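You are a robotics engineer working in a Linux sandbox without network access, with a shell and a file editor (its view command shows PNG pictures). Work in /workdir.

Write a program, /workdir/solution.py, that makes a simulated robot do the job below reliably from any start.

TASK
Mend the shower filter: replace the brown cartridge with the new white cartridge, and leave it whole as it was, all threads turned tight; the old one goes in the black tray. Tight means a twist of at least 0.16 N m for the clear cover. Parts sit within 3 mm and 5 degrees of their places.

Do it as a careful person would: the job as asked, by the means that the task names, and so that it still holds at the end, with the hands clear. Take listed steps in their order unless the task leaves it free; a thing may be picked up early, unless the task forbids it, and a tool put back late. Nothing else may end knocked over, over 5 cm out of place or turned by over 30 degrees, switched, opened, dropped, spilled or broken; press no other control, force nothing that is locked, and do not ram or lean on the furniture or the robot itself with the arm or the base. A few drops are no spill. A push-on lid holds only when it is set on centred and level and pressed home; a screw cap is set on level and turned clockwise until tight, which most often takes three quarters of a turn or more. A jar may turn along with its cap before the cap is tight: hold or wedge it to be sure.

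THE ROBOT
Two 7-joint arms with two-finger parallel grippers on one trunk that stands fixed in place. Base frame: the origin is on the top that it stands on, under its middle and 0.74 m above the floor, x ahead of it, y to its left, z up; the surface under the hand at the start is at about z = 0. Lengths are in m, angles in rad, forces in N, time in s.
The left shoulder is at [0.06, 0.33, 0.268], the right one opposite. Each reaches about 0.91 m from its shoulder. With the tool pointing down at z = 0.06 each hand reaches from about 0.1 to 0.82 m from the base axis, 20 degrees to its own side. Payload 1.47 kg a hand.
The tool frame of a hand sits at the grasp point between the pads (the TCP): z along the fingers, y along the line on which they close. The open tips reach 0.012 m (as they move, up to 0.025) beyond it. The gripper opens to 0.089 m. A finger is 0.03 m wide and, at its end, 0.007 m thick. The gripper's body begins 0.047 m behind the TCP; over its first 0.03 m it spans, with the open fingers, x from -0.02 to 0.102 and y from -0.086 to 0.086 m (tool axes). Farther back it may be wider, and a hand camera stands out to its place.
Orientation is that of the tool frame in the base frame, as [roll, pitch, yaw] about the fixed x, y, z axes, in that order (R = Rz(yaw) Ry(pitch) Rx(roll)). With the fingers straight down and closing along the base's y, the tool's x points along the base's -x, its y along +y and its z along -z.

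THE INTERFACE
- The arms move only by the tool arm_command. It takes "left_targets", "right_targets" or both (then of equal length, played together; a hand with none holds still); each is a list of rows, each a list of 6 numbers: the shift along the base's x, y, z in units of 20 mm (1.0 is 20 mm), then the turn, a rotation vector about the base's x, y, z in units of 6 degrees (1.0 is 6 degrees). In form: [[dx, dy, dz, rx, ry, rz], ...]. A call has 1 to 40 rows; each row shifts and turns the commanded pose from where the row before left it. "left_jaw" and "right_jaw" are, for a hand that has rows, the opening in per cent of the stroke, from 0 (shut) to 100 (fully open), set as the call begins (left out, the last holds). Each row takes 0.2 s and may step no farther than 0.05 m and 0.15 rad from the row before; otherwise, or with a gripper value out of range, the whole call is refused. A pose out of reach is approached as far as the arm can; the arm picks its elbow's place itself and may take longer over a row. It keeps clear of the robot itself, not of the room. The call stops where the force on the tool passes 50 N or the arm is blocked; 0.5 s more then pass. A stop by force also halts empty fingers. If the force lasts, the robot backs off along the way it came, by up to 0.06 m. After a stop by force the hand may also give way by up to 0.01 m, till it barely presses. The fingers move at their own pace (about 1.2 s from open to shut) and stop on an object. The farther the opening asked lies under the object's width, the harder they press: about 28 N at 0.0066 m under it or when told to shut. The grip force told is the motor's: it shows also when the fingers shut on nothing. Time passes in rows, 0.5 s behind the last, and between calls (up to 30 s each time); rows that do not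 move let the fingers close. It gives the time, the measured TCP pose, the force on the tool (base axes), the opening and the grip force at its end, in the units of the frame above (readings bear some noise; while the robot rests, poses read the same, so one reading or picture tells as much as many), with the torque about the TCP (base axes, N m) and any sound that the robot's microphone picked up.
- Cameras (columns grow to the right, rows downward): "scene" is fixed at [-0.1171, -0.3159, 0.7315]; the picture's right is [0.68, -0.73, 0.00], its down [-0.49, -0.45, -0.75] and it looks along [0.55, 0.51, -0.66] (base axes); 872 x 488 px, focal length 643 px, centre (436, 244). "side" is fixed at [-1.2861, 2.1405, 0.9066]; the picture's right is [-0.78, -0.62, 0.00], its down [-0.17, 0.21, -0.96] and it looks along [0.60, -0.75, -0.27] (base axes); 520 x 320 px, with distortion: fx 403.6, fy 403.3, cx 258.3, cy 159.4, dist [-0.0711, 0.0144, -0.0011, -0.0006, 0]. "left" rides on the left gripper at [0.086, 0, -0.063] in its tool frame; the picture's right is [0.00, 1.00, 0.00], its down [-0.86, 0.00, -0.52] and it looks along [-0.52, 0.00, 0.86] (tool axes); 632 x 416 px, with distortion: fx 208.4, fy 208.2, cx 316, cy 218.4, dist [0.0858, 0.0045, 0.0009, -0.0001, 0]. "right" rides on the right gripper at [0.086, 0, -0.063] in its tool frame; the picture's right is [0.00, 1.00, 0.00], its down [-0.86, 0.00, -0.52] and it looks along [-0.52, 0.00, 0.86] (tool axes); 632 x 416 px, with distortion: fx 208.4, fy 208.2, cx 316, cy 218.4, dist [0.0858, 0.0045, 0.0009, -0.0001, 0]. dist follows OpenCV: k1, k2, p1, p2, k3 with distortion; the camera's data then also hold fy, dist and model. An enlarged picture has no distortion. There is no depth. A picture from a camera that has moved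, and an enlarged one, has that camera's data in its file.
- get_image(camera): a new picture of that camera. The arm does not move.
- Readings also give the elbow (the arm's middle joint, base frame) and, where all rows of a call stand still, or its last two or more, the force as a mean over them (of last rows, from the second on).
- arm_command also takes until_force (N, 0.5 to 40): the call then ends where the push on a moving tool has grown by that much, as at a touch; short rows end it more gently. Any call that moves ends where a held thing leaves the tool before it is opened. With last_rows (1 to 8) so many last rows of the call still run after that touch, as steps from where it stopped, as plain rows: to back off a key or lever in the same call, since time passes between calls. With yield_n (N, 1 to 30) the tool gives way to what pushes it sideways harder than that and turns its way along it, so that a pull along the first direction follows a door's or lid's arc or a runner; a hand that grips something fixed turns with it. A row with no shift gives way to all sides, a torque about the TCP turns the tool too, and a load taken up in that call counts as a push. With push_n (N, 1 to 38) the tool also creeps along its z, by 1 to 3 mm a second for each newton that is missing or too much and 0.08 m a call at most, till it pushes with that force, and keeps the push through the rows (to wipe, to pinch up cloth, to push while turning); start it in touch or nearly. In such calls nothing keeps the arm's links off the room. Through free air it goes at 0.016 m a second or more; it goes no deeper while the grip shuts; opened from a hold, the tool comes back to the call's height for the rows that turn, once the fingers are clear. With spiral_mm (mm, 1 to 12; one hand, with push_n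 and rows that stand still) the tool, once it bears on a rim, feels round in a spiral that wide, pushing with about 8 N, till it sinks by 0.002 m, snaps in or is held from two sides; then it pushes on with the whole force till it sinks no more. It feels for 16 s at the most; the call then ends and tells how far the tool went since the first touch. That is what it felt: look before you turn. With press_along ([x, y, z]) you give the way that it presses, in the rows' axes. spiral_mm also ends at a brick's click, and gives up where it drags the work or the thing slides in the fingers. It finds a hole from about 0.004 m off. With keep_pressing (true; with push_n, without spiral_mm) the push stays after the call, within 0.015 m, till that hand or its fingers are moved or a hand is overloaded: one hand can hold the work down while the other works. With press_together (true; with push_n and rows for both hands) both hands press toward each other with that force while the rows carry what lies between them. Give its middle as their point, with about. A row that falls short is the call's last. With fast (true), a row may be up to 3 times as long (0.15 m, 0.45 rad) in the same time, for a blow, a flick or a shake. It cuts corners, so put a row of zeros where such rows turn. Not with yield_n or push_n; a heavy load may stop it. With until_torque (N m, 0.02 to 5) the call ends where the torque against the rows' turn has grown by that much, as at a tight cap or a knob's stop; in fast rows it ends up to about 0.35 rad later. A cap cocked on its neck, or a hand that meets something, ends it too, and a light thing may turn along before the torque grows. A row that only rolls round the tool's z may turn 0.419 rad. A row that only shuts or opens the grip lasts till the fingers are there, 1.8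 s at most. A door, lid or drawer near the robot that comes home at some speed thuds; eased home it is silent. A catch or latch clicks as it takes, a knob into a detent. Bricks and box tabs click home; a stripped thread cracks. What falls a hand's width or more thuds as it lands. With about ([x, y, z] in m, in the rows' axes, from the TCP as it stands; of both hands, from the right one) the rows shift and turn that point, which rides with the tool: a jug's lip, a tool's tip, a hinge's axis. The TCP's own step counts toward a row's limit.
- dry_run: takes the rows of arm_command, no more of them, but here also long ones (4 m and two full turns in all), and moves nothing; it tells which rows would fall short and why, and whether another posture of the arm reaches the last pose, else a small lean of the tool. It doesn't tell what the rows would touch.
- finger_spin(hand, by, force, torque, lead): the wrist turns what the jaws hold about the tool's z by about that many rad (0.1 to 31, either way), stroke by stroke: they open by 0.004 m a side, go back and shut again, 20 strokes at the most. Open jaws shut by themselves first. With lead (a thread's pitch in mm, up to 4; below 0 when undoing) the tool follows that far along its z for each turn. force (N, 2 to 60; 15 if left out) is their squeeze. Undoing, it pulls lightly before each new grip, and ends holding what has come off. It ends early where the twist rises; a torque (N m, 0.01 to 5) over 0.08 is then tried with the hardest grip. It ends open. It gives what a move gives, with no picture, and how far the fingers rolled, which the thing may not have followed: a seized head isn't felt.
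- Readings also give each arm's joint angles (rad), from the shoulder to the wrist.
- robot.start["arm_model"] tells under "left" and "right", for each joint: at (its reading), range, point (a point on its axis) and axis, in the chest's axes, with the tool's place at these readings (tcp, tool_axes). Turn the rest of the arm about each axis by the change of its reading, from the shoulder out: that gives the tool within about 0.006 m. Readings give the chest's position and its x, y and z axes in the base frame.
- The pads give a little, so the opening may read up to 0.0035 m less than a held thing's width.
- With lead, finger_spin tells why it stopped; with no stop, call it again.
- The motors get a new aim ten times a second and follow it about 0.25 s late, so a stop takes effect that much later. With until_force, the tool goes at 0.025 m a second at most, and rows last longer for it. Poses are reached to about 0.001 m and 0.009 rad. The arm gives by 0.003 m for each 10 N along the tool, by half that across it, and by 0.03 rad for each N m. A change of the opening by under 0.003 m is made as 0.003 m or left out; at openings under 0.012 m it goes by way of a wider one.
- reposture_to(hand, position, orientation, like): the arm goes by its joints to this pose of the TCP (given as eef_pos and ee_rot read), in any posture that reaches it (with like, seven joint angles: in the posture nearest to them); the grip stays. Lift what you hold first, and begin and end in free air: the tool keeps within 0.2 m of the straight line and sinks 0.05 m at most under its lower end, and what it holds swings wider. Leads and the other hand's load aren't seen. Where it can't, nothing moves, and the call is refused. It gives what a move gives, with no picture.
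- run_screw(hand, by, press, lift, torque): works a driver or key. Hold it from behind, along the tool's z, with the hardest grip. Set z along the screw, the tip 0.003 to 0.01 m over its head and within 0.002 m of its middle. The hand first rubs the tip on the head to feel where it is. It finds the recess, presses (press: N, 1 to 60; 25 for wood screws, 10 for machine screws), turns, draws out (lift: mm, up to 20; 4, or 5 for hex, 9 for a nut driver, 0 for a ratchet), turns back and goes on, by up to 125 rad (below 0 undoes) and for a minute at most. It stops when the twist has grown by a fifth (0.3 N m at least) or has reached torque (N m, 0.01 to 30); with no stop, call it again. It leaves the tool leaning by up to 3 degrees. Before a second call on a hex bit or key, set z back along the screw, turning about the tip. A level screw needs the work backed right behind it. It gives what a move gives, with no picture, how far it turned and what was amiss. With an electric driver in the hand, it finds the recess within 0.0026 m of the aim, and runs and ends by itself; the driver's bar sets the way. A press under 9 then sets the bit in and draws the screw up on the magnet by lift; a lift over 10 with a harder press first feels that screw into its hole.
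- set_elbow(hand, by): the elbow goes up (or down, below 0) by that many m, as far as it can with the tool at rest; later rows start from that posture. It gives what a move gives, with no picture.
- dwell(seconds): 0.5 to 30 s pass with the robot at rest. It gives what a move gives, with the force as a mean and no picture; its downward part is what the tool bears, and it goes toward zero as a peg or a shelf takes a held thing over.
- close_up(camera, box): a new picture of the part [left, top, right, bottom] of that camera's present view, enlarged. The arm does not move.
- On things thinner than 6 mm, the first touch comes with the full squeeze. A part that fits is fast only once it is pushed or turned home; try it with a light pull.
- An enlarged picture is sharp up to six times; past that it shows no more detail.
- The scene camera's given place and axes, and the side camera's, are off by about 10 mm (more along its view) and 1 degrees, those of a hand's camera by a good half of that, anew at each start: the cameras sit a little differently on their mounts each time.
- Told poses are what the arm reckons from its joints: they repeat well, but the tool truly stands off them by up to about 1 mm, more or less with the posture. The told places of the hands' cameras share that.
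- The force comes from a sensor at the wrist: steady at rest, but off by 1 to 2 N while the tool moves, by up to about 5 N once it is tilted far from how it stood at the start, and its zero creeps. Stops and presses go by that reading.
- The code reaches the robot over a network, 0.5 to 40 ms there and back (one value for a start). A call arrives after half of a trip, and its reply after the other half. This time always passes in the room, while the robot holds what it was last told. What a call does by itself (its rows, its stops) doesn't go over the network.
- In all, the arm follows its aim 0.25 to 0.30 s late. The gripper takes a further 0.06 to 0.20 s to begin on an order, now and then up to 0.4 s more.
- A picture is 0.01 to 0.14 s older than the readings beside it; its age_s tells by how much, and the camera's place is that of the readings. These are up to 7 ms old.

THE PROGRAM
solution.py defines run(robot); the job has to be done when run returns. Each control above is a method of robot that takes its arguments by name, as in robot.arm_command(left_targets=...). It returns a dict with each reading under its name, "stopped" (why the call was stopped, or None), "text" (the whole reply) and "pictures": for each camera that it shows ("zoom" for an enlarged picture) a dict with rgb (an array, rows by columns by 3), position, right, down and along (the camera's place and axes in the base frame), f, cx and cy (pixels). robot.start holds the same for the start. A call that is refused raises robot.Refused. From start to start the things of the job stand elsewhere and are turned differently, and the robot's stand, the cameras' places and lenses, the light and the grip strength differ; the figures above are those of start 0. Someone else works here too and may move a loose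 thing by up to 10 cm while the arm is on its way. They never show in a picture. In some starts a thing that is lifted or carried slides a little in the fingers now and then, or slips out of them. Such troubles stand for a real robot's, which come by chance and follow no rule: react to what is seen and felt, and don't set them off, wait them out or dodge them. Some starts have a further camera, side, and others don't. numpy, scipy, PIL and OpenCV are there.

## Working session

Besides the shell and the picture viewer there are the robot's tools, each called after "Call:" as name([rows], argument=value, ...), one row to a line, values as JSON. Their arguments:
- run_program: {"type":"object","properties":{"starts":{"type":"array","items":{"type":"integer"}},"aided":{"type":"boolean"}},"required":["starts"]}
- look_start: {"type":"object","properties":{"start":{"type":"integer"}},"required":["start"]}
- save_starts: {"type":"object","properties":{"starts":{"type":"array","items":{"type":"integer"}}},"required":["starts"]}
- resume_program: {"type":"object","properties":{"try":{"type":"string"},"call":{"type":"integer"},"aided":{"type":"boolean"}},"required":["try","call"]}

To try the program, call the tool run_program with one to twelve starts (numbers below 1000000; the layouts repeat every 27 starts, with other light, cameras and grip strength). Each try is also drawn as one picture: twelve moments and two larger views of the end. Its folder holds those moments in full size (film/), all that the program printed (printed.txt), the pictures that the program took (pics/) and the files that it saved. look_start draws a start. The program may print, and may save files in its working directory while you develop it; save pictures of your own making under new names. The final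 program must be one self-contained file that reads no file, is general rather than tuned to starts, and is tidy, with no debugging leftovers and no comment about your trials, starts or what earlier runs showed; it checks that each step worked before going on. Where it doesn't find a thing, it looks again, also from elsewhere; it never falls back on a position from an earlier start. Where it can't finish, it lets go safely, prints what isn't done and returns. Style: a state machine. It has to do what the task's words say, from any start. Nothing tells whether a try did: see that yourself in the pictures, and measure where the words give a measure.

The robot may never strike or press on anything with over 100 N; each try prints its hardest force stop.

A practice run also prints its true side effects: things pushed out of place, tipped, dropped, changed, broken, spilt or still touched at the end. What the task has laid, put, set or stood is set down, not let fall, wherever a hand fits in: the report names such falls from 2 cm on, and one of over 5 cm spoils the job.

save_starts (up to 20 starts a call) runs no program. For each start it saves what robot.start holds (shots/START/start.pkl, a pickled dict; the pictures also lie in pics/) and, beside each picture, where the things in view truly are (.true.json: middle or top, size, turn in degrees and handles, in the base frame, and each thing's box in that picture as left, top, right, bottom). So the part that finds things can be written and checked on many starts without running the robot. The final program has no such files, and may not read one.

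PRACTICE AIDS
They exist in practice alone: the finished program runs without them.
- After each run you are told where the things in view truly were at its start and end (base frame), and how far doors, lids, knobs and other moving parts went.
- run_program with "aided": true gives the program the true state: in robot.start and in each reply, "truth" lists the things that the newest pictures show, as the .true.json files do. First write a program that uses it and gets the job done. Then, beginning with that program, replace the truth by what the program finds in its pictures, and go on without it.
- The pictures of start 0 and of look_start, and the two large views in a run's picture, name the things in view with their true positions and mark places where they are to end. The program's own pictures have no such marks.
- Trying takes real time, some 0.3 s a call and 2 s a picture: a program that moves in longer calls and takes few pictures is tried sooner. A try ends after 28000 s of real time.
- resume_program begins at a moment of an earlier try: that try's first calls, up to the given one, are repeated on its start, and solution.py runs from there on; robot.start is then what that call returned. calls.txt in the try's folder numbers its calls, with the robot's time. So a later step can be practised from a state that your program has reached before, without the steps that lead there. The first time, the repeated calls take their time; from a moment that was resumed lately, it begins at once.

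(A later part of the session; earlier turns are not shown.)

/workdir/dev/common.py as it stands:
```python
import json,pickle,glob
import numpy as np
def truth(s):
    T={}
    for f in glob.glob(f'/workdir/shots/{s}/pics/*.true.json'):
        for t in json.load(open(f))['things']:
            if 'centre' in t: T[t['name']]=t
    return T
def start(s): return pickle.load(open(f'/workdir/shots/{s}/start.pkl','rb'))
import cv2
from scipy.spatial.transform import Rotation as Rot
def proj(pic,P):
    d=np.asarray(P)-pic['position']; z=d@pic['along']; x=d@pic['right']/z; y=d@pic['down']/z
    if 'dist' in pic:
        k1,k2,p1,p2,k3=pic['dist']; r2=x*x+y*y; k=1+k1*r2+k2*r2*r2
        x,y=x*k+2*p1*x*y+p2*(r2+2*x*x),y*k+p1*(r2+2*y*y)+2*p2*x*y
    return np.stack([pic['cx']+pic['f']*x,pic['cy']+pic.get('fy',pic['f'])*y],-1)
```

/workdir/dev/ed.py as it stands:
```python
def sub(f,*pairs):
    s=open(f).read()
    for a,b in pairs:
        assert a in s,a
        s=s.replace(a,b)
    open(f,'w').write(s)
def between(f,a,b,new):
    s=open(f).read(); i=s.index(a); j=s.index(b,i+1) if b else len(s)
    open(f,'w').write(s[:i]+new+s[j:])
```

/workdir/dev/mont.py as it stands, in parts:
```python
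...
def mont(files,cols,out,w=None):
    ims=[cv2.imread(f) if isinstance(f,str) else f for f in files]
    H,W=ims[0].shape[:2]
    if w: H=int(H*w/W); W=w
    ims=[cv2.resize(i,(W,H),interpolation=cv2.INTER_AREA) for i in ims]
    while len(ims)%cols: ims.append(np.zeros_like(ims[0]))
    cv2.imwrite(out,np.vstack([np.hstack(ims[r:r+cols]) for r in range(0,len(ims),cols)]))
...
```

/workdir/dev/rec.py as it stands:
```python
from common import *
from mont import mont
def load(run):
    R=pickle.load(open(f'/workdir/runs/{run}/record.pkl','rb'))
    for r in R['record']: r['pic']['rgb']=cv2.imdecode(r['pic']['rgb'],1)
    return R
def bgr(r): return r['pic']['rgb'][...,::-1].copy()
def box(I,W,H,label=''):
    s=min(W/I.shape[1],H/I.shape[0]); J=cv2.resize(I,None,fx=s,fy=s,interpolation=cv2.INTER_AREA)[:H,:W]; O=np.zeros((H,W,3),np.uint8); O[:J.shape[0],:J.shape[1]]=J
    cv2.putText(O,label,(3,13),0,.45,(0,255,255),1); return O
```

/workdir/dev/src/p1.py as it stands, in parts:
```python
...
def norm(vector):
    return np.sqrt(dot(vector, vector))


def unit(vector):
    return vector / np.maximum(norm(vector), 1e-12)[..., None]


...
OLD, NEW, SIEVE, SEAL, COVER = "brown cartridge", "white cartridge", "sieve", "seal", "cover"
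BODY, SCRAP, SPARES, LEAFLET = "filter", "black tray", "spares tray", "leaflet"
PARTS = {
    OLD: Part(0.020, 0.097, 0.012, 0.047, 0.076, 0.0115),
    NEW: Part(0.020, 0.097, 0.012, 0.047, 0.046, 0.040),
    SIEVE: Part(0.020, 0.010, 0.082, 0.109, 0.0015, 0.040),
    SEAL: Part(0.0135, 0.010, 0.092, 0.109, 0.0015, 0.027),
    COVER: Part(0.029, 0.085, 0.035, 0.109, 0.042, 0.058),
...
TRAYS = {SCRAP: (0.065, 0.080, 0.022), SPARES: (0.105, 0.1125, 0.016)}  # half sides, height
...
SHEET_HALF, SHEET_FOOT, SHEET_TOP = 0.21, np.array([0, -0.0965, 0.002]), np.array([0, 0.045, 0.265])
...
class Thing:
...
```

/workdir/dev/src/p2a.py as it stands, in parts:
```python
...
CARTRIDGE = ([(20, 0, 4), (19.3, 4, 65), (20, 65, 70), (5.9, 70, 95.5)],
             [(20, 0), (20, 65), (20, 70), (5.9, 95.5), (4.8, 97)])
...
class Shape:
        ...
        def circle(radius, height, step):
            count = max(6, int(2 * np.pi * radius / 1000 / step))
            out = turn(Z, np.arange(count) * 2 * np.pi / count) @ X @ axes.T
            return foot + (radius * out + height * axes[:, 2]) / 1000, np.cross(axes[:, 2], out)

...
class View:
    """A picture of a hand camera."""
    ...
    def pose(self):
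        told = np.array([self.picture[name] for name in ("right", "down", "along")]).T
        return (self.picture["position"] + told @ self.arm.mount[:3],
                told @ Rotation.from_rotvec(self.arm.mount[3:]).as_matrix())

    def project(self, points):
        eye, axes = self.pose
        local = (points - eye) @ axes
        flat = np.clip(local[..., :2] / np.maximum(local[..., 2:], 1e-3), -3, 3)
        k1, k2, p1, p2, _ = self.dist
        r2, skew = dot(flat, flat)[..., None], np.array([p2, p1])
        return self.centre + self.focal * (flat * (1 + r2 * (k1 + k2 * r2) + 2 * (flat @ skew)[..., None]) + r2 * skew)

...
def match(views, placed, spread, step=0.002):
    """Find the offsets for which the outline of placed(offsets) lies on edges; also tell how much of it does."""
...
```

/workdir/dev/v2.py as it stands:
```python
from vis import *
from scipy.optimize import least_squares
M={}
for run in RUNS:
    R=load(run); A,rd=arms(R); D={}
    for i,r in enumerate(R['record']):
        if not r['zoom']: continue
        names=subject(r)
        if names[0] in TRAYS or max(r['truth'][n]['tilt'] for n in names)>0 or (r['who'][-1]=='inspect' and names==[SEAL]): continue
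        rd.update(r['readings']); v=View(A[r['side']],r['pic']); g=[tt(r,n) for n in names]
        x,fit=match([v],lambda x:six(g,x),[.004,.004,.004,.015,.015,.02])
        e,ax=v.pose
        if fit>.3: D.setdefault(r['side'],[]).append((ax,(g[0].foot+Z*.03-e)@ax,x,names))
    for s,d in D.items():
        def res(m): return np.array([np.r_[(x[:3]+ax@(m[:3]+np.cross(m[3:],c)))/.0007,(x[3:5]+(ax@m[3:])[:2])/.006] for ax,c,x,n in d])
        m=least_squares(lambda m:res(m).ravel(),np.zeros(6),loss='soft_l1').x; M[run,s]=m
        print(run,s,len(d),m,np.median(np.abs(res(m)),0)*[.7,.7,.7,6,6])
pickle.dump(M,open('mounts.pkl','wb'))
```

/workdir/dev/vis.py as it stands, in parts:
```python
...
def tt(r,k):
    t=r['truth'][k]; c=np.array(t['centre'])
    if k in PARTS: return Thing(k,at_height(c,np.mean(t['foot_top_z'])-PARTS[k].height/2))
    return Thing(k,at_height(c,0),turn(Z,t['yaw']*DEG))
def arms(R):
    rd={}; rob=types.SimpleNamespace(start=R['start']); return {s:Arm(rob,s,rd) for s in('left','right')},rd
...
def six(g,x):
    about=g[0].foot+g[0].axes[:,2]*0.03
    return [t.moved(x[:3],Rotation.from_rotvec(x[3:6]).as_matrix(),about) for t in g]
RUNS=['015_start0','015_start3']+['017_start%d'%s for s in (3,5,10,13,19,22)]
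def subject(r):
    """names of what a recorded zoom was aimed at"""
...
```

```bash
cd /workdir/dev; cat >> vis.py <<'E'
def zooms(runs=RUNS,zoom=True):
    M=pickle.load(open('mounts.pkl','rb'))
    for run in runs:
        R=load(run); A,rd=arms(R)
        for i,r in enumerate(R['record']):
            if r['zoom']!=zoom or (run,r['side']) not in M: continue
            rd.update(r['readings']); a=A[r['side']]; a.mount=M[run,r['side']]; a.load=r['load'] and Thing(*r['load'])
            yield run,i,r,a
E
cat > v3.py <<'E'
from vis import *
# residual regression of each rim's radius and height
from collections import defaultdict
D=defaultdict(list)
for run,i,r,a in zooms():
    names=subject(r)
    if names[0] in TRAYS or max(r['truth'][n]['tilt'] for n in names)>0 or (r['who'][-1]=='inspect' and names==[SEAL]): continue
    v=View(a,r['pic']); g=[tt(r,n) for n in names]
    x,fit=match([v],lambda x:six(g,x),[.001,.001,.0002,.001,.001,.02])
    if fit<.25: continue
    g=six(g,x); v.eye=v.pose
    if len(g)==1 or names==[BODY,COVER]: D[names[-1]].append((v,g[-1],a.mount))
out=[]
for k in (OLD,NEW,COVER,BODY,SIEVE,SEAL):
    H=47 if k==BODY else PARTS[k].height*1000
    rs=np.arange(2,32,.2); zs=np.arange(-3,H+3,.2); acc=np.zeros((len(zs),len(rs)))
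    L=D[k][::max(1,len(D[k])//24)]
    for v,t,m in L:
        v.arm.mount=m; e=v.pose[0]-t.foot; az0=np.arctan2(e[1],e[0])
        for az in az0+np.linspace(-1.45,1.45,14):
            o=np.array([np.cos(az),np.sin(az),0]); P=t.foot+(rs[None,:,None]*o+zs[:,None,None]*Z)/1000
            px=v.project(P); n=unit(v.project(P+1e-4*np.cross(Z,o))-px)[...,::-1]*(1,-1)
            dx,dy=(cv2.remap(s,np.float32(px),None,1) for s in v.slopes)
            c=norm(dx*n[...,:1]+dy*n[...,1:]); acc+=np.log1p(c/v.grain/3)
    acc=acc-cv2.GaussianBlur(acc,(0,0),5); acc/=len(L)*14
    mx=(acc==cv2.dilate(acc,np.ones((7,7))))&(acc>.07)
    print(k,len(L),[(round(rs[j],1),round(zs[i],1),round(acc[i,j],2)) for i,j in zip(*np.nonzero(mx))].__repr__().replace('np.float64','').replace('((','(').replace('), (',' ').replace('))',')'))
    I=cv2.resize(np.uint8(np.clip(acc*400+50,0,255))[::-1],None,fx=2,fy=2); O=np.zeros((1030,300),np.uint8); O[-len(I):]=I; out.append(O)
cv2.imwrite('m.png',np.hstack(out))
E
python3 v3.py
```

```text
brown cartridge 20 [(19.6 0.2 0.39) 2.0 0.4 0.1) 17.0 3.2 0.08) 19.6 4.2 0.25) 4.2 7.8 0.08) 19.8 10.6 0.34) 5.4 12.4 0.08) 19.8 13.0 0.38) 6.6 16.2 0.07) 4.2 17.6 0.07) 11.8 18.0 0.08) 23.8 18.4 0.08) 19.8 18.8 0.23) 2.0 19.6 0.14) 26.0 20.4 0.08) 23.0 20.6 0.08) 19.8 20.8 0.21) 19.8 21.8 0.21) 8.4 22.0 0.1) 23.6 22.0 0.1) 3.0 22.2 0.09) 23.8 22.8 0.1) 19.8 23.4 0.21) 19.6 24.6 0.21) 4.2 25.0 0.1) 19.8 25.8 0.21) 2.0 26.4 0.1) 5.4 28.2 0.08) 26.2 28.4 0.08) 2.0 29.0 0.11) 10.2 29.2 0.07) 19.8 29.6 0.23) 10.8 30.4 0.07) 19.8 31.2 0.24) 3.2 31.6 0.12) 7.4 32.8 0.09) 23.4 33.2 0.07) 19.8 33.4 0.22) 4.4 33.8 0.13) 11.6 35.0 0.08) 8.6 35.2 0.08) 5.2 35.6 0.12) 19.8 35.6 0.24) 5.6 36.4 0.12) 19.8 38.2 0.23) 6.6 38.6 0.11) 19.8 40.2 0.23) 23.4 40.2 0.08) 8.4 42.0 0.1) 23.4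 42.4 0.09) 11.6 43.0 0.12) 19.8 43.0 0.24) 12.4 44.6 0.11) 19.8 45.4 0.24) 23.4 46.0 0.1) 23.6 47.2 0.1) 23.6 48.2 0.1) 13.8 48.6 0.09) 19.8 50.2 0.21) 23.6 50.4 0.11) 16.8 52.8 0.07) 19.8 53.2 0.19) 23.6 53.2 0.13) 28.4 53.4 0.07) 15.0 53.6 0.11) 23.4 56.4 0.12) 14.4 57.4 0.07) 23.4 58.6 0.11) 23.6 60.6 0.12) 28.2 62.0 0.08) 2.0 62.2 0.1) 23.6 62.6 0.12) 16.6 63.2 0.09) 20.0 63.4 1.1) 28.2 66.6 0.08) 23.4 68.0 0.08) 19.8 69.8 0.85) 6.0 70.4 0.66) 23.4 71.0 0.16) 28.4 73.0 0.09) 6.0 74.6 0.09) 23.6 77.6 0.16) 28.2 78.8 0.09) 6.2 79.2 0.14) 19.6 79.8 0.07) 6.2 80.2 0.13) 23.6 81.8 0.09) 19.0 83.0 0.08) 6.0 83.4 0.18) 23.8 83.4 0.11) 21.2 83.6 0.08) 28.0 85.0 0.11) 6.0 85.2 0.19) 15.8 85.2 0.08) 24.0 85.2 0.08) 26.0 85.2 0.1) 21.0 86.0 0.11) 6.0 86.2 0.19) 28.4 86.4 0.11) 16.4 87.0 0.1) 26.6 87.0 0.07) 20.8 87.8 0.12) 3.2 88.0 0.07) 6.2 88.2 0.18) 23.8 88.4 0.11) 2.0 89.0 0.17) 23.8 90.6 0.12) 28.4 91.0 0.08) 10.2 91.6 0.07) 28.4 93.2 0.11) 21.0 94.2 0.09) 23.2 94.4 0.12) 6.0 95.8 0.89) 4.8 97.0 0.62) 23.2 97.0 0.08) 28.4 97.0 0.1) 28.4 98.2 0.08) 8.0 98.8 0.19) 21.2 99.6 0.08) 2.0 99.8 0.11) 28.6 99.8 0.08)]
white cartridge 15 [(15.8 -3.0 0.08) 20.2 0.8 0.62) 20.2 6.6 0.33) 22.0 9.4 0.13) 20.2 10.8 0.17) 22.8 11.4 0.13) 20.2 12.8 0.19) 23.6 13.4 0.12) 20.2 16.4 0.16) 27.8 17.8 0.07) 28.2 18.6 0.07) 20.0 19.8 0.18) 28.8 20.0 0.09) 23.8 20.2 0.09) 20.0 22.2 0.17) 2.0 22.8 0.07) 20.0 26.0 0.18) 3.2 26.4 0.07) 4.4 29.8 0.08) 20.0 30.0 0.2) 23.6 32.6 0.11) 20.0 33.2 0.19) 20.0 34.4 0.19) 6.6 35.0 0.09) 23.8 37.4 0.1) 20.0 39.4 0.15) 8.8 40.4 0.08) 9.4 41.8 0.08) 24.0 42.2 0.07) 9.8 42.8 0.08) 20.2 43.6 0.12) 17.4 44.6 0.1) 10.6 44.8 0.08) 30.6 45.2 0.1) 11.0 45.8 0.08) 30.8 46.0 0.1) 11.6 47.6 0.08) 28.0 49.0 0.07) 20.0 49.2 0.12) 23.2 49.8 0.09) 31.0 50.0 0.1) 2.0 50.2 0.13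) 23.4 51.2 0.11) 30.6 52.2 0.11) 19.8 53.0 0.13) 23.4 53.2 0.07) 5.0 54.0 0.08) 19.8 54.2 0.14) 30.8 54.2 0.1) 17.4 54.6 0.08) 20.0 55.2 0.13) 15.0 56.4 0.14) 23.6 56.8 0.09) 30.8 56.8 0.09) 20.0 58.0 0.13) 9.0 58.4 0.07) 23.6 58.4 0.11) 2.2 59.2 0.1) 20.0 59.6 0.11) 20.0 62.8 0.45) 3.6 64.4 0.08) 28.2 65.6 0.07) 5.4 66.2 0.08) 2.8 66.8 0.11) 23.6 66.8 0.1) 6.0 69.8 0.3) 19.8 69.8 0.77) 23.4 72.4 0.09) 7.6 73.2 0.08) 23.4 73.6 0.1) 6.2 73.8 0.2) 22.6 76.4 0.1) 23.2 78.2 0.13) 28.0 78.4 0.09) 6.2 79.8 0.21) 12.4 80.0 0.08) 6.0 82.0 0.22) 17.8 82.4 0.08) 10.2 83.2 0.08) 17.4 83.4 0.08) 21.0 83.8 0.09) 25.2 84.6 0.08) 10.2 84.8 0.08) 17.0 85.2 0.1) 28.2 85.6 0.07) 6.2 86.2 0.25) 25.8 86.2 0.07) 16.6 86.4 0.1) 27.8 86.6 0.09) 20.8 87.0 0.09) 22.8 87.8 0.07) 2.2 89.0 0.09) 26.6 89.2 0.09) 6.2 89.6 0.25) 15.4 89.6 0.1) 10.4 90.4 0.07) 20.6 90.4 0.09) 23.4 90.4 0.11) 15.0 90.8 0.11) 26.8 91.0 0.08) 10.2 91.4 0.07) 6.2 91.6 0.24) 3.8 91.8 0.15) 17.0 91.8 0.08) 20.4 91.8 0.09) 23.6 93.2 0.15) 19.8 93.4 0.09) 3.4 94.4 0.34) 15.2 94.6 0.09) 23.6 94.8 0.08) 19.2 95.6 0.1) 6.0 95.8 0.79) 15.4 96.0 0.09) 4.6 96.8 0.65) 7.8 96.8 0.09) 10.2 96.8 0.09) 19.2 97.2 0.13) 10.0 98.0 0.14) 31.8 98.2 0.07) 26.4 98.4 0.07) 7.8 98.8 0.19) 6.0 99.6 0.15) 2.0 99.8 0.16)]
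cover 27 [(24.2 -3.0 0.1) 24.6 -1.6 0.1) 29.0 -0.4 0.16) 25.8 2.6 0.13) 30.0 2.6 0.19) 26.0 3.6 0.13) 27.2 7.0 0.12) 21.8 9.2 0.12) 29.8 11.6 0.09) 2.0 11.8 0.09) 25.2 15.6 0.32) 29.2 15.6 0.41) 2.0 19.6 0.09) 29.6 19.6 0.19) 29.6 22.4 0.16) 29.8 23.4 0.16) 14.2 24.0 0.08) 14.8 25.6 0.08) 5.8 29.0 0.08) 28.8 32.4 0.15) 18.0 33.6 0.14) 2.0 34.2 0.14) 28.8 35.8 0.14) 19.2 36.2 0.15) 19.8 38.4 0.16) 3.8 39.0 0.08) 17.4 39.4 0.08) 20.2 39.6 0.16) 28.8 40.0 0.18) 4.6 41.0 0.07) 28.8 42.0 0.19) 18.6 42.4 0.09) 21.2 42.6 0.13) 5.8 43.2 0.07) 25.2 44.0 0.08) 6.2 44.2 0.07) 28.8 44.4 0.2) 25.2 45.0 0.08) 16.4 45.8 0.07) 16.8 46.6 0.07) 7.2 46.8 0.08) 20.2 47.0 0.12) 28.8 48.4 0.24) 8.6 49.2 0.08) 28.8 49.6 0.24) 10.2 53.2 0.1) 28.8 54.2 0.16) 11.2 54.8 0.1) 17.0 55.2 0.08) 28.8 56.6 0.19) 12.4 57.2 0.1) 17.4 57.2 0.08) 25.2 58.2 0.1) 25.4 59.2 0.1) 28.8 59.2 0.21) 13.6 59.8 0.08) 25.8 60.6 0.1) 14.6 61.4 0.08) 28.8 61.6 0.25) 20.0 62.6 0.07) 15.8 64.6 0.13) 21.8 65.8 0.09) 28.8 66.8 0.18) 26.0 68.2 0.33) 17.6 68.4 0.11) 29.6 69.6 0.11) 19.2 71.0 0.15) 29.6 71.6 0.11) 19.6 71.8 0.15) 24.6 72.0 0.23) 29.6 73.0 0.1) 26.2 73.4 0.14) 21.8 76.2 0.23) 26.6 76.2 0.27) 29.2 76.2 0.63) 26.2 79.8 0.13) 31.0 80.4 0.1) 31.6 81.8 0.11) 29.0 82.0 0.84) 26.0 85.0 1.13) 31.0 86.4 0.11) 31.6 87.8 0.09)]
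filter 6 [(4.2 -3.0 0.15) 8.6 -3.0 0.27) 15.4 -3.0 0.09) 16.4 -3.0 0.07) 21.2 -3.0 0.19) 18.0 -2.6 0.11) 21.4 -2.0 0.2) 15.6 -1.8 0.07) 12.6 -1.4 0.14) 9.2 -0.8 0.26) 18.0 -0.8 0.11) 9.4 0.0 0.25) 13.0 0.0 0.14) 5.6 0.8 0.09) 18.0 0.8 0.09) 22.2 1.2 0.15) 29.0 1.4 0.28) 10.2 2.0 0.25) 19.0 2.0 0.1) 16.4 2.6 0.12) 29.2 2.6 0.27) 25.8 3.0 0.08) 6.6 3.6 0.09) 10.4 3.6 0.25) 24.0 3.6 0.18) 16.8 4.2 0.12) 19.6 4.6 0.12) 24.2 4.6 0.17) 11.0 4.8 0.25) 7.0 5.0 0.08) 11.2 5.6 0.25) 17.2 5.6 0.13) 23.2 6.8 0.13) 11.6 7.0 0.25) 13.8 7.0 0.07) 14.0 7.8 0.08) 24.0 8.2 0.13) 20.0 8.6 0.17) 29.4 9.2 0.14) 18.0 9.6 0.1) 24.2 9.8 0.14) 20.4 10.0 0.17) 20.6 11.0 0.17) 24.4 11.4 0.15) 22.8 11.8 0.11) 18.4 12.2 0.12) 23.0 12.8 0.1) 16.4 13.0 0.13) 18.6 13.2 0.12) 16.6 13.8 0.13) 13.4 14.6 0.34) 16.8 14.6 0.13) 21.0 15.0 0.1) 25.2 15.0 0.18) 19.2 15.2 0.08) 22.0 15.6 0.11) 13.8 16.0 0.34) 21.2 16.4 0.1) 14.4 17.4 0.35) 17.2 18.0 0.17) 14.6 18.2 0.36) 21.4 18.2 0.08) 26.0 18.8 0.14) 14.8 19.0 0.37) 17.6 19.6 0.16) 28.2 19.6 0.1) 15.0 19.8 0.37) 26.2 19.8 0.13) 15.2 20.6 0.36) 15.4 21.4 0.35) 18.0 21.4 0.16) 21.2 21.6 0.08) 26.6 21.8 0.16) 21.6 23.4 0.1) 16.2 23.8 0.3) 22.0 24.6 0.1) 23.8 24.8 0.34) 29.4 24.8 0.16) 18.8 25.4 0.24) 16.6 25.6 0.26) 24.0 26.0 0.32) 16.8 26.4 0.26) 19.0 26.4 0.25) 17.2 28.0 0.29) 17.4 28.8 0.29) 19.4 28.8 0.19) 17.4 29.6 0.3) 19.6 29.6 0.18) 17.6 30.4 0.29) 25.0 32.8 0.21) 18.2 33.0 0.32) 17.4 34.0 0.22) 29.0 34.6 0.83) 24.2 35.2 0.55) 21.0 36.0 0.25) 21.2 36.8 0.25) 2.0 37.2 0.08) 19.2 37.4 0.51) 24.8 38.2 0.52) 19.8 40.0 0.57) 20.8 43.4 0.76) 28.4 43.8 0.1) 2.0 45.2 0.14) 31.0 45.2 0.12) 20.6 46.6 0.7) 23.8 46.6 0.67) 2.0 46.8 0.16) 21.8 47.4 1.07) 31.8 48.2 0.2) 27.4 49.0 0.15) 24.4 49.4 0.57) 2.0 49.8 0.13)]
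sieve 31 [(3.4 -3.0 0.22) 16.6 -3.0 0.07) 9.2 -2.8 0.09) 10.6 -2.4 0.07) 12.6 -2.2 0.08) 4.0 -1.0 0.22) 11.4 0.0 0.1) 20.0 0.0 0.83) 6.4 0.2 0.07) 12.6 0.4 0.07) 2.4 0.6 0.11) 9.0 1.0 0.08) 30.6 1.2 0.09) 4.8 1.6 0.29) 8.2 1.8 0.1) 13.8 2.0 0.14) 25.4 2.0 0.07) 11.2 3.2 0.11) 20.2 3.4 0.09) 30.4 3.4 0.11) 8.8 3.8 0.08) 10.2 4.0 0.16) 22.8 4.0 0.19) 5.8 4.2 0.3) 11.6 4.2 0.12) 15.6 4.4 0.15) 9.2 4.6 0.1) 30.6 4.6 0.12) 8.2 4.8 0.08) 18.8 5.0 0.17) 20.0 5.0 0.16) 13.2 5.2 0.13) 12.0 5.8 0.16) 16.6 5.8 0.13) 22.2 6.0 0.1) 30.6 6.0 0.11) 4.0 6.2 0.18) 6.4 6.2 0.43) 24.6 6.2 0.09) 9.6 6.4 0.15) 11.0 6.4 0.12) 17.8 7.2 0.12) 25.4 7.8 0.11) 15.4 8.0 0.16) 11.4 8.2 0.16) 22.8 8.2 0.07) 2.0 8.6 0.14) 10.4 8.6 0.15) 12.8 8.6 0.16) 6.6 9.0 0.86) 9.6 9.0 0.17) 26.4 9.4 0.08) 13.0 9.8 0.17) 15.4 10.0 0.28) 20.0 10.0 1.12) 7.6 10.2 1.2) 9.8 10.4 0.25) 12.0 10.4 0.22) 25.4 10.4 0.09) 10.8 10.6 0.22) 16.6 10.8 0.2) 30.6 11.2 0.1) 11.0 11.6 0.21) 12.2 11.6 0.15) 14.6 12.0 0.11) 16.6 12.0 0.2) 10.0 12.4 0.08) 14.0 12.8 0.08)]
seal 17 [(9.8 -3.0 0.25) 10.2 -1.8 0.24) 10.4 -1.0 0.24) 13.4 -0.4 1.71) 13.6 0.4 1.71) 6.6 9.2 1.52) 7.6 10.0 0.99) 13.6 10.2 1.72) 7.6 12.2 0.75)]
```

View /workdir/dev/m.png

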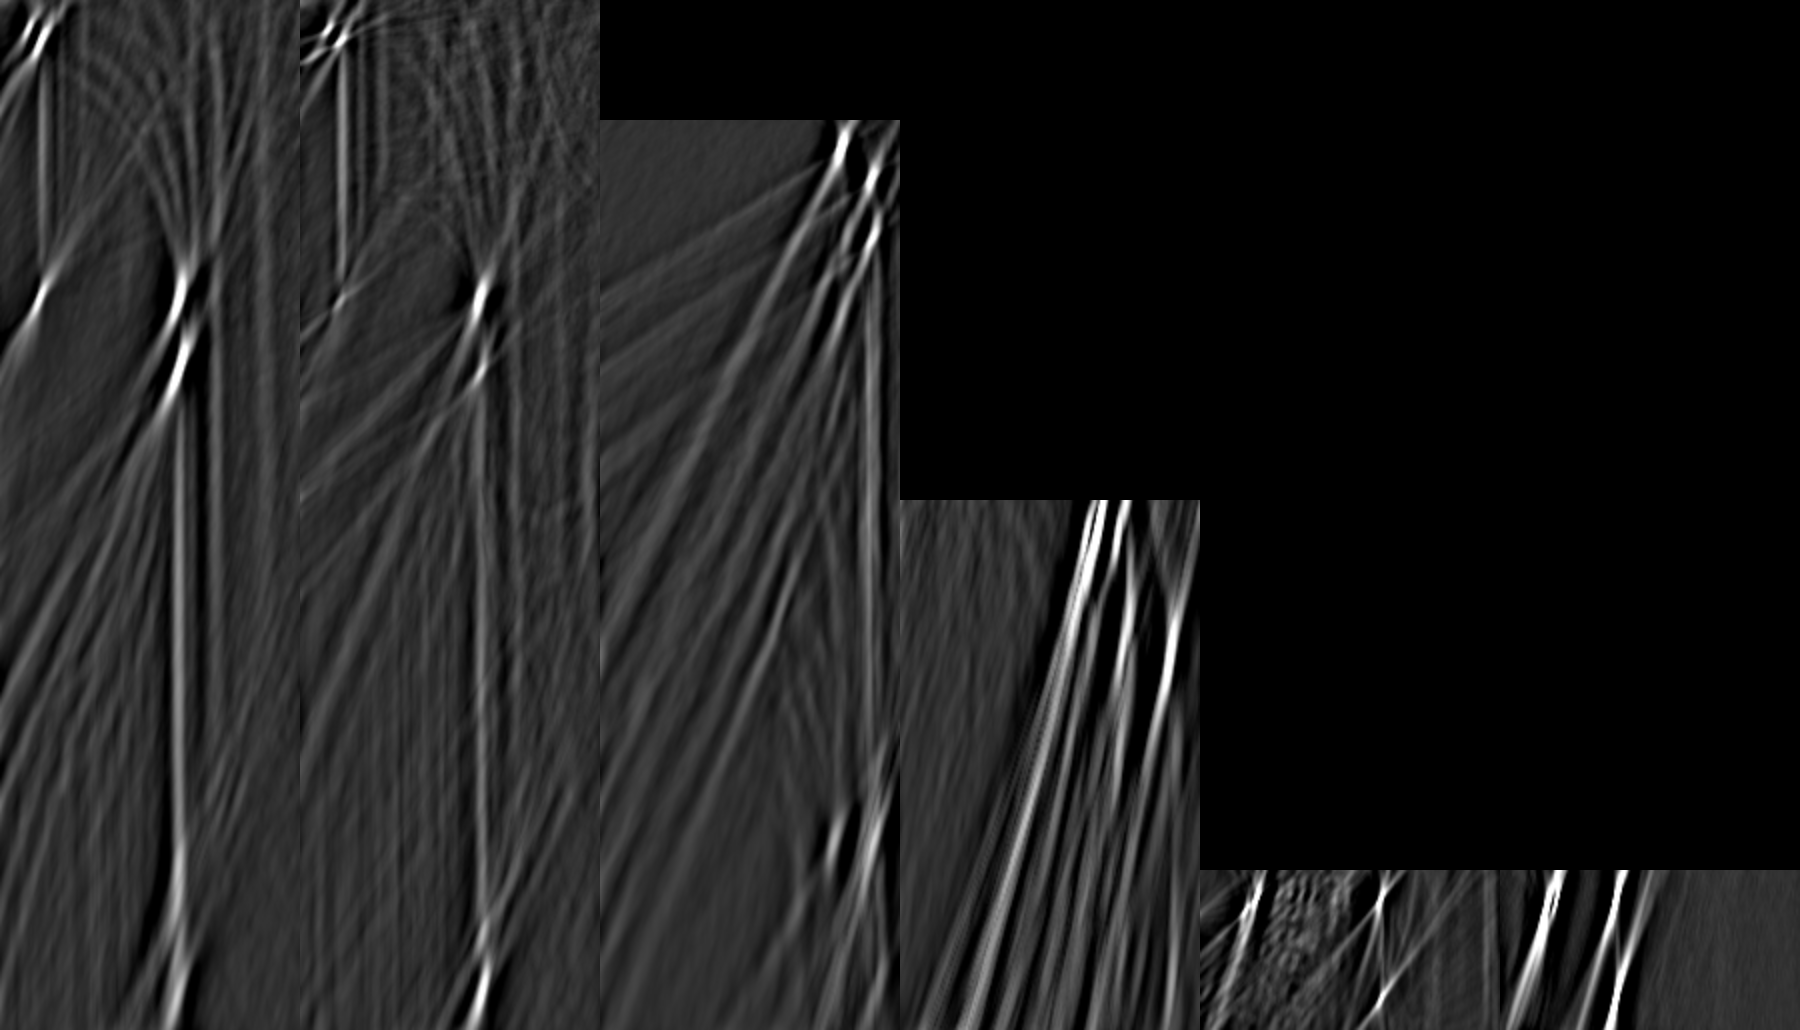

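```bash
cd /workdir/dev; cat > v4.py <<'E'
from vis import *
out=[]
for run in ('017_start10','017_start13'):
    R=load(run); A,rd=arms(R)
    for r in R['record'][:4 if run.endswith('10') else 2]:
        rd.update(r['readings']); v=View(A[r['side']],r['pic']); t=tt(r,LEAFLET); I=bgr(r)
        P=[t.foot+t.axes@(SHEET_FOOT+b*(SHEET_TOP-SHEET_FOOT)+X*a*SHEET_HALF) for a in np.linspace(-1,1,21) for b in np.linspace(0,1,15) if abs(a)==1 or b in(0,1)]
        for p in v.project(np.array(P)): cv2.circle(I,tuple(int(x) for x in p),1,(0,255,0),-1)
        out.append(I)
mont(out,3,'m.png')
E
python3 v4.py; python3 - <<'E'
import sys; sys.path.insert(0,'/workdir/dev')
from common import *
for s in range(27):
    T=truth(s); print(s,[(n[:9],t['centre'][:2],t['yaw']) for n,t in T.items() if 'leaflet' in n or 'sheet' in n or 'card' in n],end=';')
print([ (n,t['size']) for n,t in truth(0).items()])
E
```

```text
0 [('shower fi', [0.598, 0.224], -89.0)];1 [('shower fi', [0.188, 0.018], 91.0)];2 [('shower fi', [0.537, 0.023], -85.0)];3 [('shower fi', [0.552, 0.143], -101.0)];4 [('shower fi', [0.548, 0.14], -100.0)];5 [('shower fi', [0.595, 0.005], -83.0)];6 [('shower fi', [0.538, 0.122], -85.0)];7 [('shower fi', [0.598, 0.169], -83.0)];8 [('shower fi', [0.593, 0.181], -101.0)];9 [('shower fi', [0.57, 0.201], -88.0)];10 [('shower fi', [0.185, 0.022], 89.0)];11 [('shower fi', [0.582, 0.179], -85.0)];12 [('shower fi', [0.583, 0.084], -86.0)];13 [('shower fi', [0.589, 0.076], -90.0)];14 [('shower fi', [0.586, 0.109], -83.0)];15 [('shower fi', [0.577, 0.069], -91.0)];16 [('shower fi', [0.591, 0.237], -95.0)];17 [('shower fi', [0.584, 0.151], -80.0)];18 [('shower fi', [0.576, 0.057], -91.0)];19 [('shower fi', [0.599, 0.217], -79.0)];20 [('shower fi', [0.587, 0.226], -85.0)];21 [('shower fi',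 [0.591, 0.22], -98.0)];22 [('shower fi', [0.554, 0.062], -95.0)];23 [('shower fi', [0.181, 0.025], 91.0)];24 [('shower fi', [0.551, 0.095], -98.0)];25 [('shower fi', [0.595, 0.216], -85.0)];26 [('shower fi', [0.538, 0.197], -97.0)];[('shower filter body', [0.098, 0.058, 0.047]), ('white cartridge', [0.04, 0.04, 0.097]), ('steel sieve', [0.04, 0.04, 0.01]), ('clear cover', [0.058, 0.058, 0.085]), ('brown cartridge', [0.04, 0.04, 0.097]), ('shower filter leaflet', [0.42, 0.193, 0.265]), ('spares tray', [0.21, 0.225, 0.016]), ('black tray', [0.13, 0.16, 0.022])]
```

View /workdir/dev/m.png

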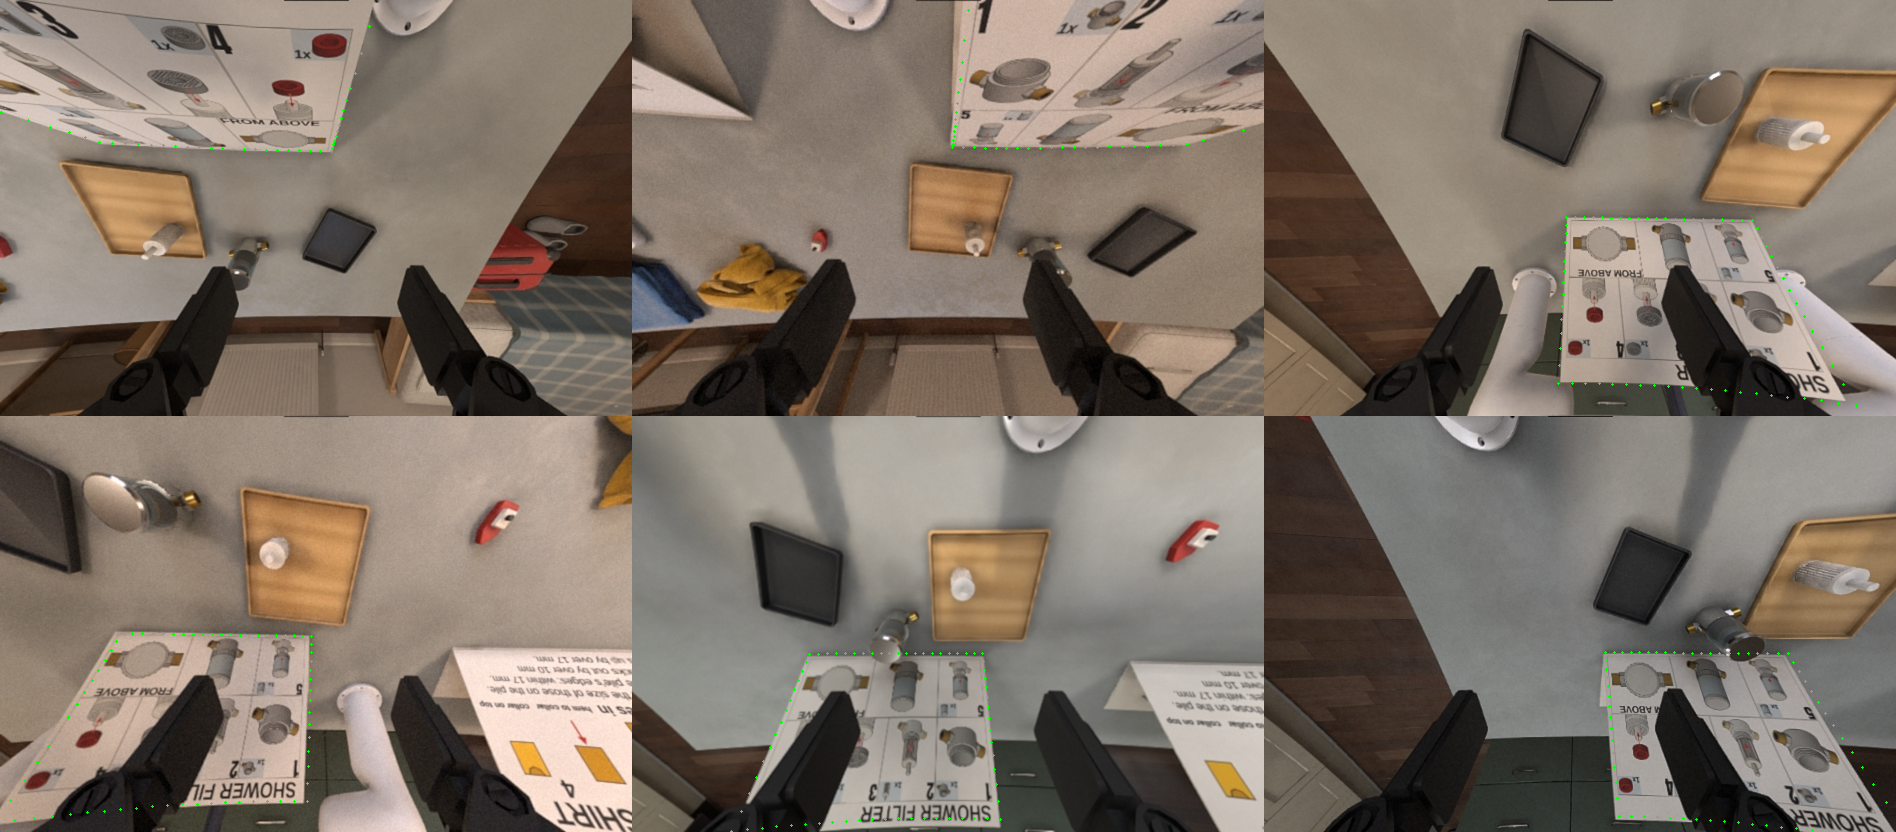

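```bash
cd /workdir/dev; python3 - <<'E'
from ed import *
between('src/p2a.py','CARTRIDGE = (','PORT_HEIGHT','''CARTRIDGE = ([(20, 1.2, 70), (6, 70, 95.8)], [(20, 1.2), (20, 7), (20, 63), (20, 70), (6, 70), (6, 95.8), (4.8, 97)])
TURNED = {
    OLD: (*CARTRIDGE, [(20, 20, "brown"), (20, 50, "brown"), (14, 70, "tan"), (10, 0, "tan")]),
    NEW: (*CARTRIDGE, [(20, 35, "steel"), (14, 70, "white"), (10, 0, "white")]),
    SIEVE: ([(20, 0, 10)], [(20, 0), (20, 10), (7.6, 10)], [(13, 10, "steel")]),
    SEAL: ([(13.5, 0, 10)], [(13.5, 0), (13.5, 10), (7.6, 10)], [(10.5, 10, "red"), (13.5, 5, "red")]),
    COVER: ([(29, 0, 82)], [(29.3, 0), (29.2, 15.6), (29, 76), (29, 82), (26, 85)],
            [(29, 40, "glass"), (15, 85, "steel")]),
    BODY: ([(29, 0, 35), (24, 35, 47)], [(29, 1), (29, 35), (24, 35), (24, 47), (21.7, 47)], []),
}
PORT = ([(12.5, 28, 37), (10.5, 37, 49)], [(10.5, 37), (10.5, 49), (7, 49)], [(10.5, 41, "brass"), (10.5, 45, "brass")])
''')
E
python3 v2.py; cat > v5.py <<'E'
from vis import *
S={k:[] for k in (LEAFLET,SCRAP,SPARES)}; EE=[]
for run,i,r,a in zooms(zoom=False):
    v=View(a,r['pic'])
    for k in S:
        t=tt(r,k)
        if k==LEAFLET:
            if i>3: continue
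            u,w=np.meshgrid(np.arange(-240,240)/1000,np.arange(330,-30,-1)/1000); L=SHEET_FOOT+w[...,None]*unit(SHEET_TOP-SHEET_FOOT)+u[...,None]*X
        else:
            u,w=np.meshgrid(np.arange(-240,240)/2000,np.arange(-250,250)/2000); L=np.dstack([u,w,0*u+TRAYS[k][2]])
        px=np.float32(v.project(t.foot+L@t.axes.T)); I=cv2.remap(np.float32(r['pic']['rgb']),px,None,1,borderValue=(np.nan,)*3); 
        if k==LEAFLET or len(S[k])<60: S[k].append(I)
import warnings; warnings.simplefilter('ignore')
O=np.zeros((500,1440,3),np.uint8)
for j,k in enumerate(S):
    I=np.nanmedian(S[k],0); O[:len(I),480*j:480*j+480]=np.clip(I[...,::-1]*(2 if k==SCRAP else 1),0,255)
cv2.imwrite('m.png',O)
E
python3 v5.py
```

```text
015_start0 left 31 [-0.0039  0.0053 -0.0004 -0.0029 -0.0053  0.0202] [0.3975 0.277  0.2748 3.3585 1.6907]
015_start3 left 21 [-0.002   0.0021  0.009   0.0011 -0.0007 -0.    ] [0.475  1.1926 0.1457 2.1308 2.6474]
017_start3 left 22 [-0.0016  0.0019  0.0088  0.0006 -0.002   0.004 ] [0.4124 1.144  0.2509 2.5034 2.4905]
017_start5 left 18 [-0.0046 -0.002   0.0014 -0.0042 -0.0029  0.0127] [0.4959 1.0339 0.2684 2.4451 2.3101]
017_start10 right 35 [ 0.0028  0.0042  0.0006  0.0028  0.0064 -0.0053] [0.2238 0.3334 0.347  2.2161 2.5426]
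017_start10 left 10 [ 0.0003 -0.001  -0.0073 -0.0074 -0.0036  0.0094] [0.1642 0.2435 0.115  1.4724 1.1104]
017_start13 left 38 [ 0.0015 -0.0015  0.0026  0.0063 -0.004   0.0039] [0.294  0.1845 0.2273 2.0473 2.4276]
017_start19 left 33 [ 0.0011  0.0013  0.0025 -0.0011  0.0078  0.0074] [0.4779 0.1508 0.2578 2.296  2.5246]
017_start22 left 37 [ 0.0058 -0.0016  0.0013  0.0073  0.0046  0.0014] [0.4816 0.4129 0.3296 2.6724 2.9894]
```

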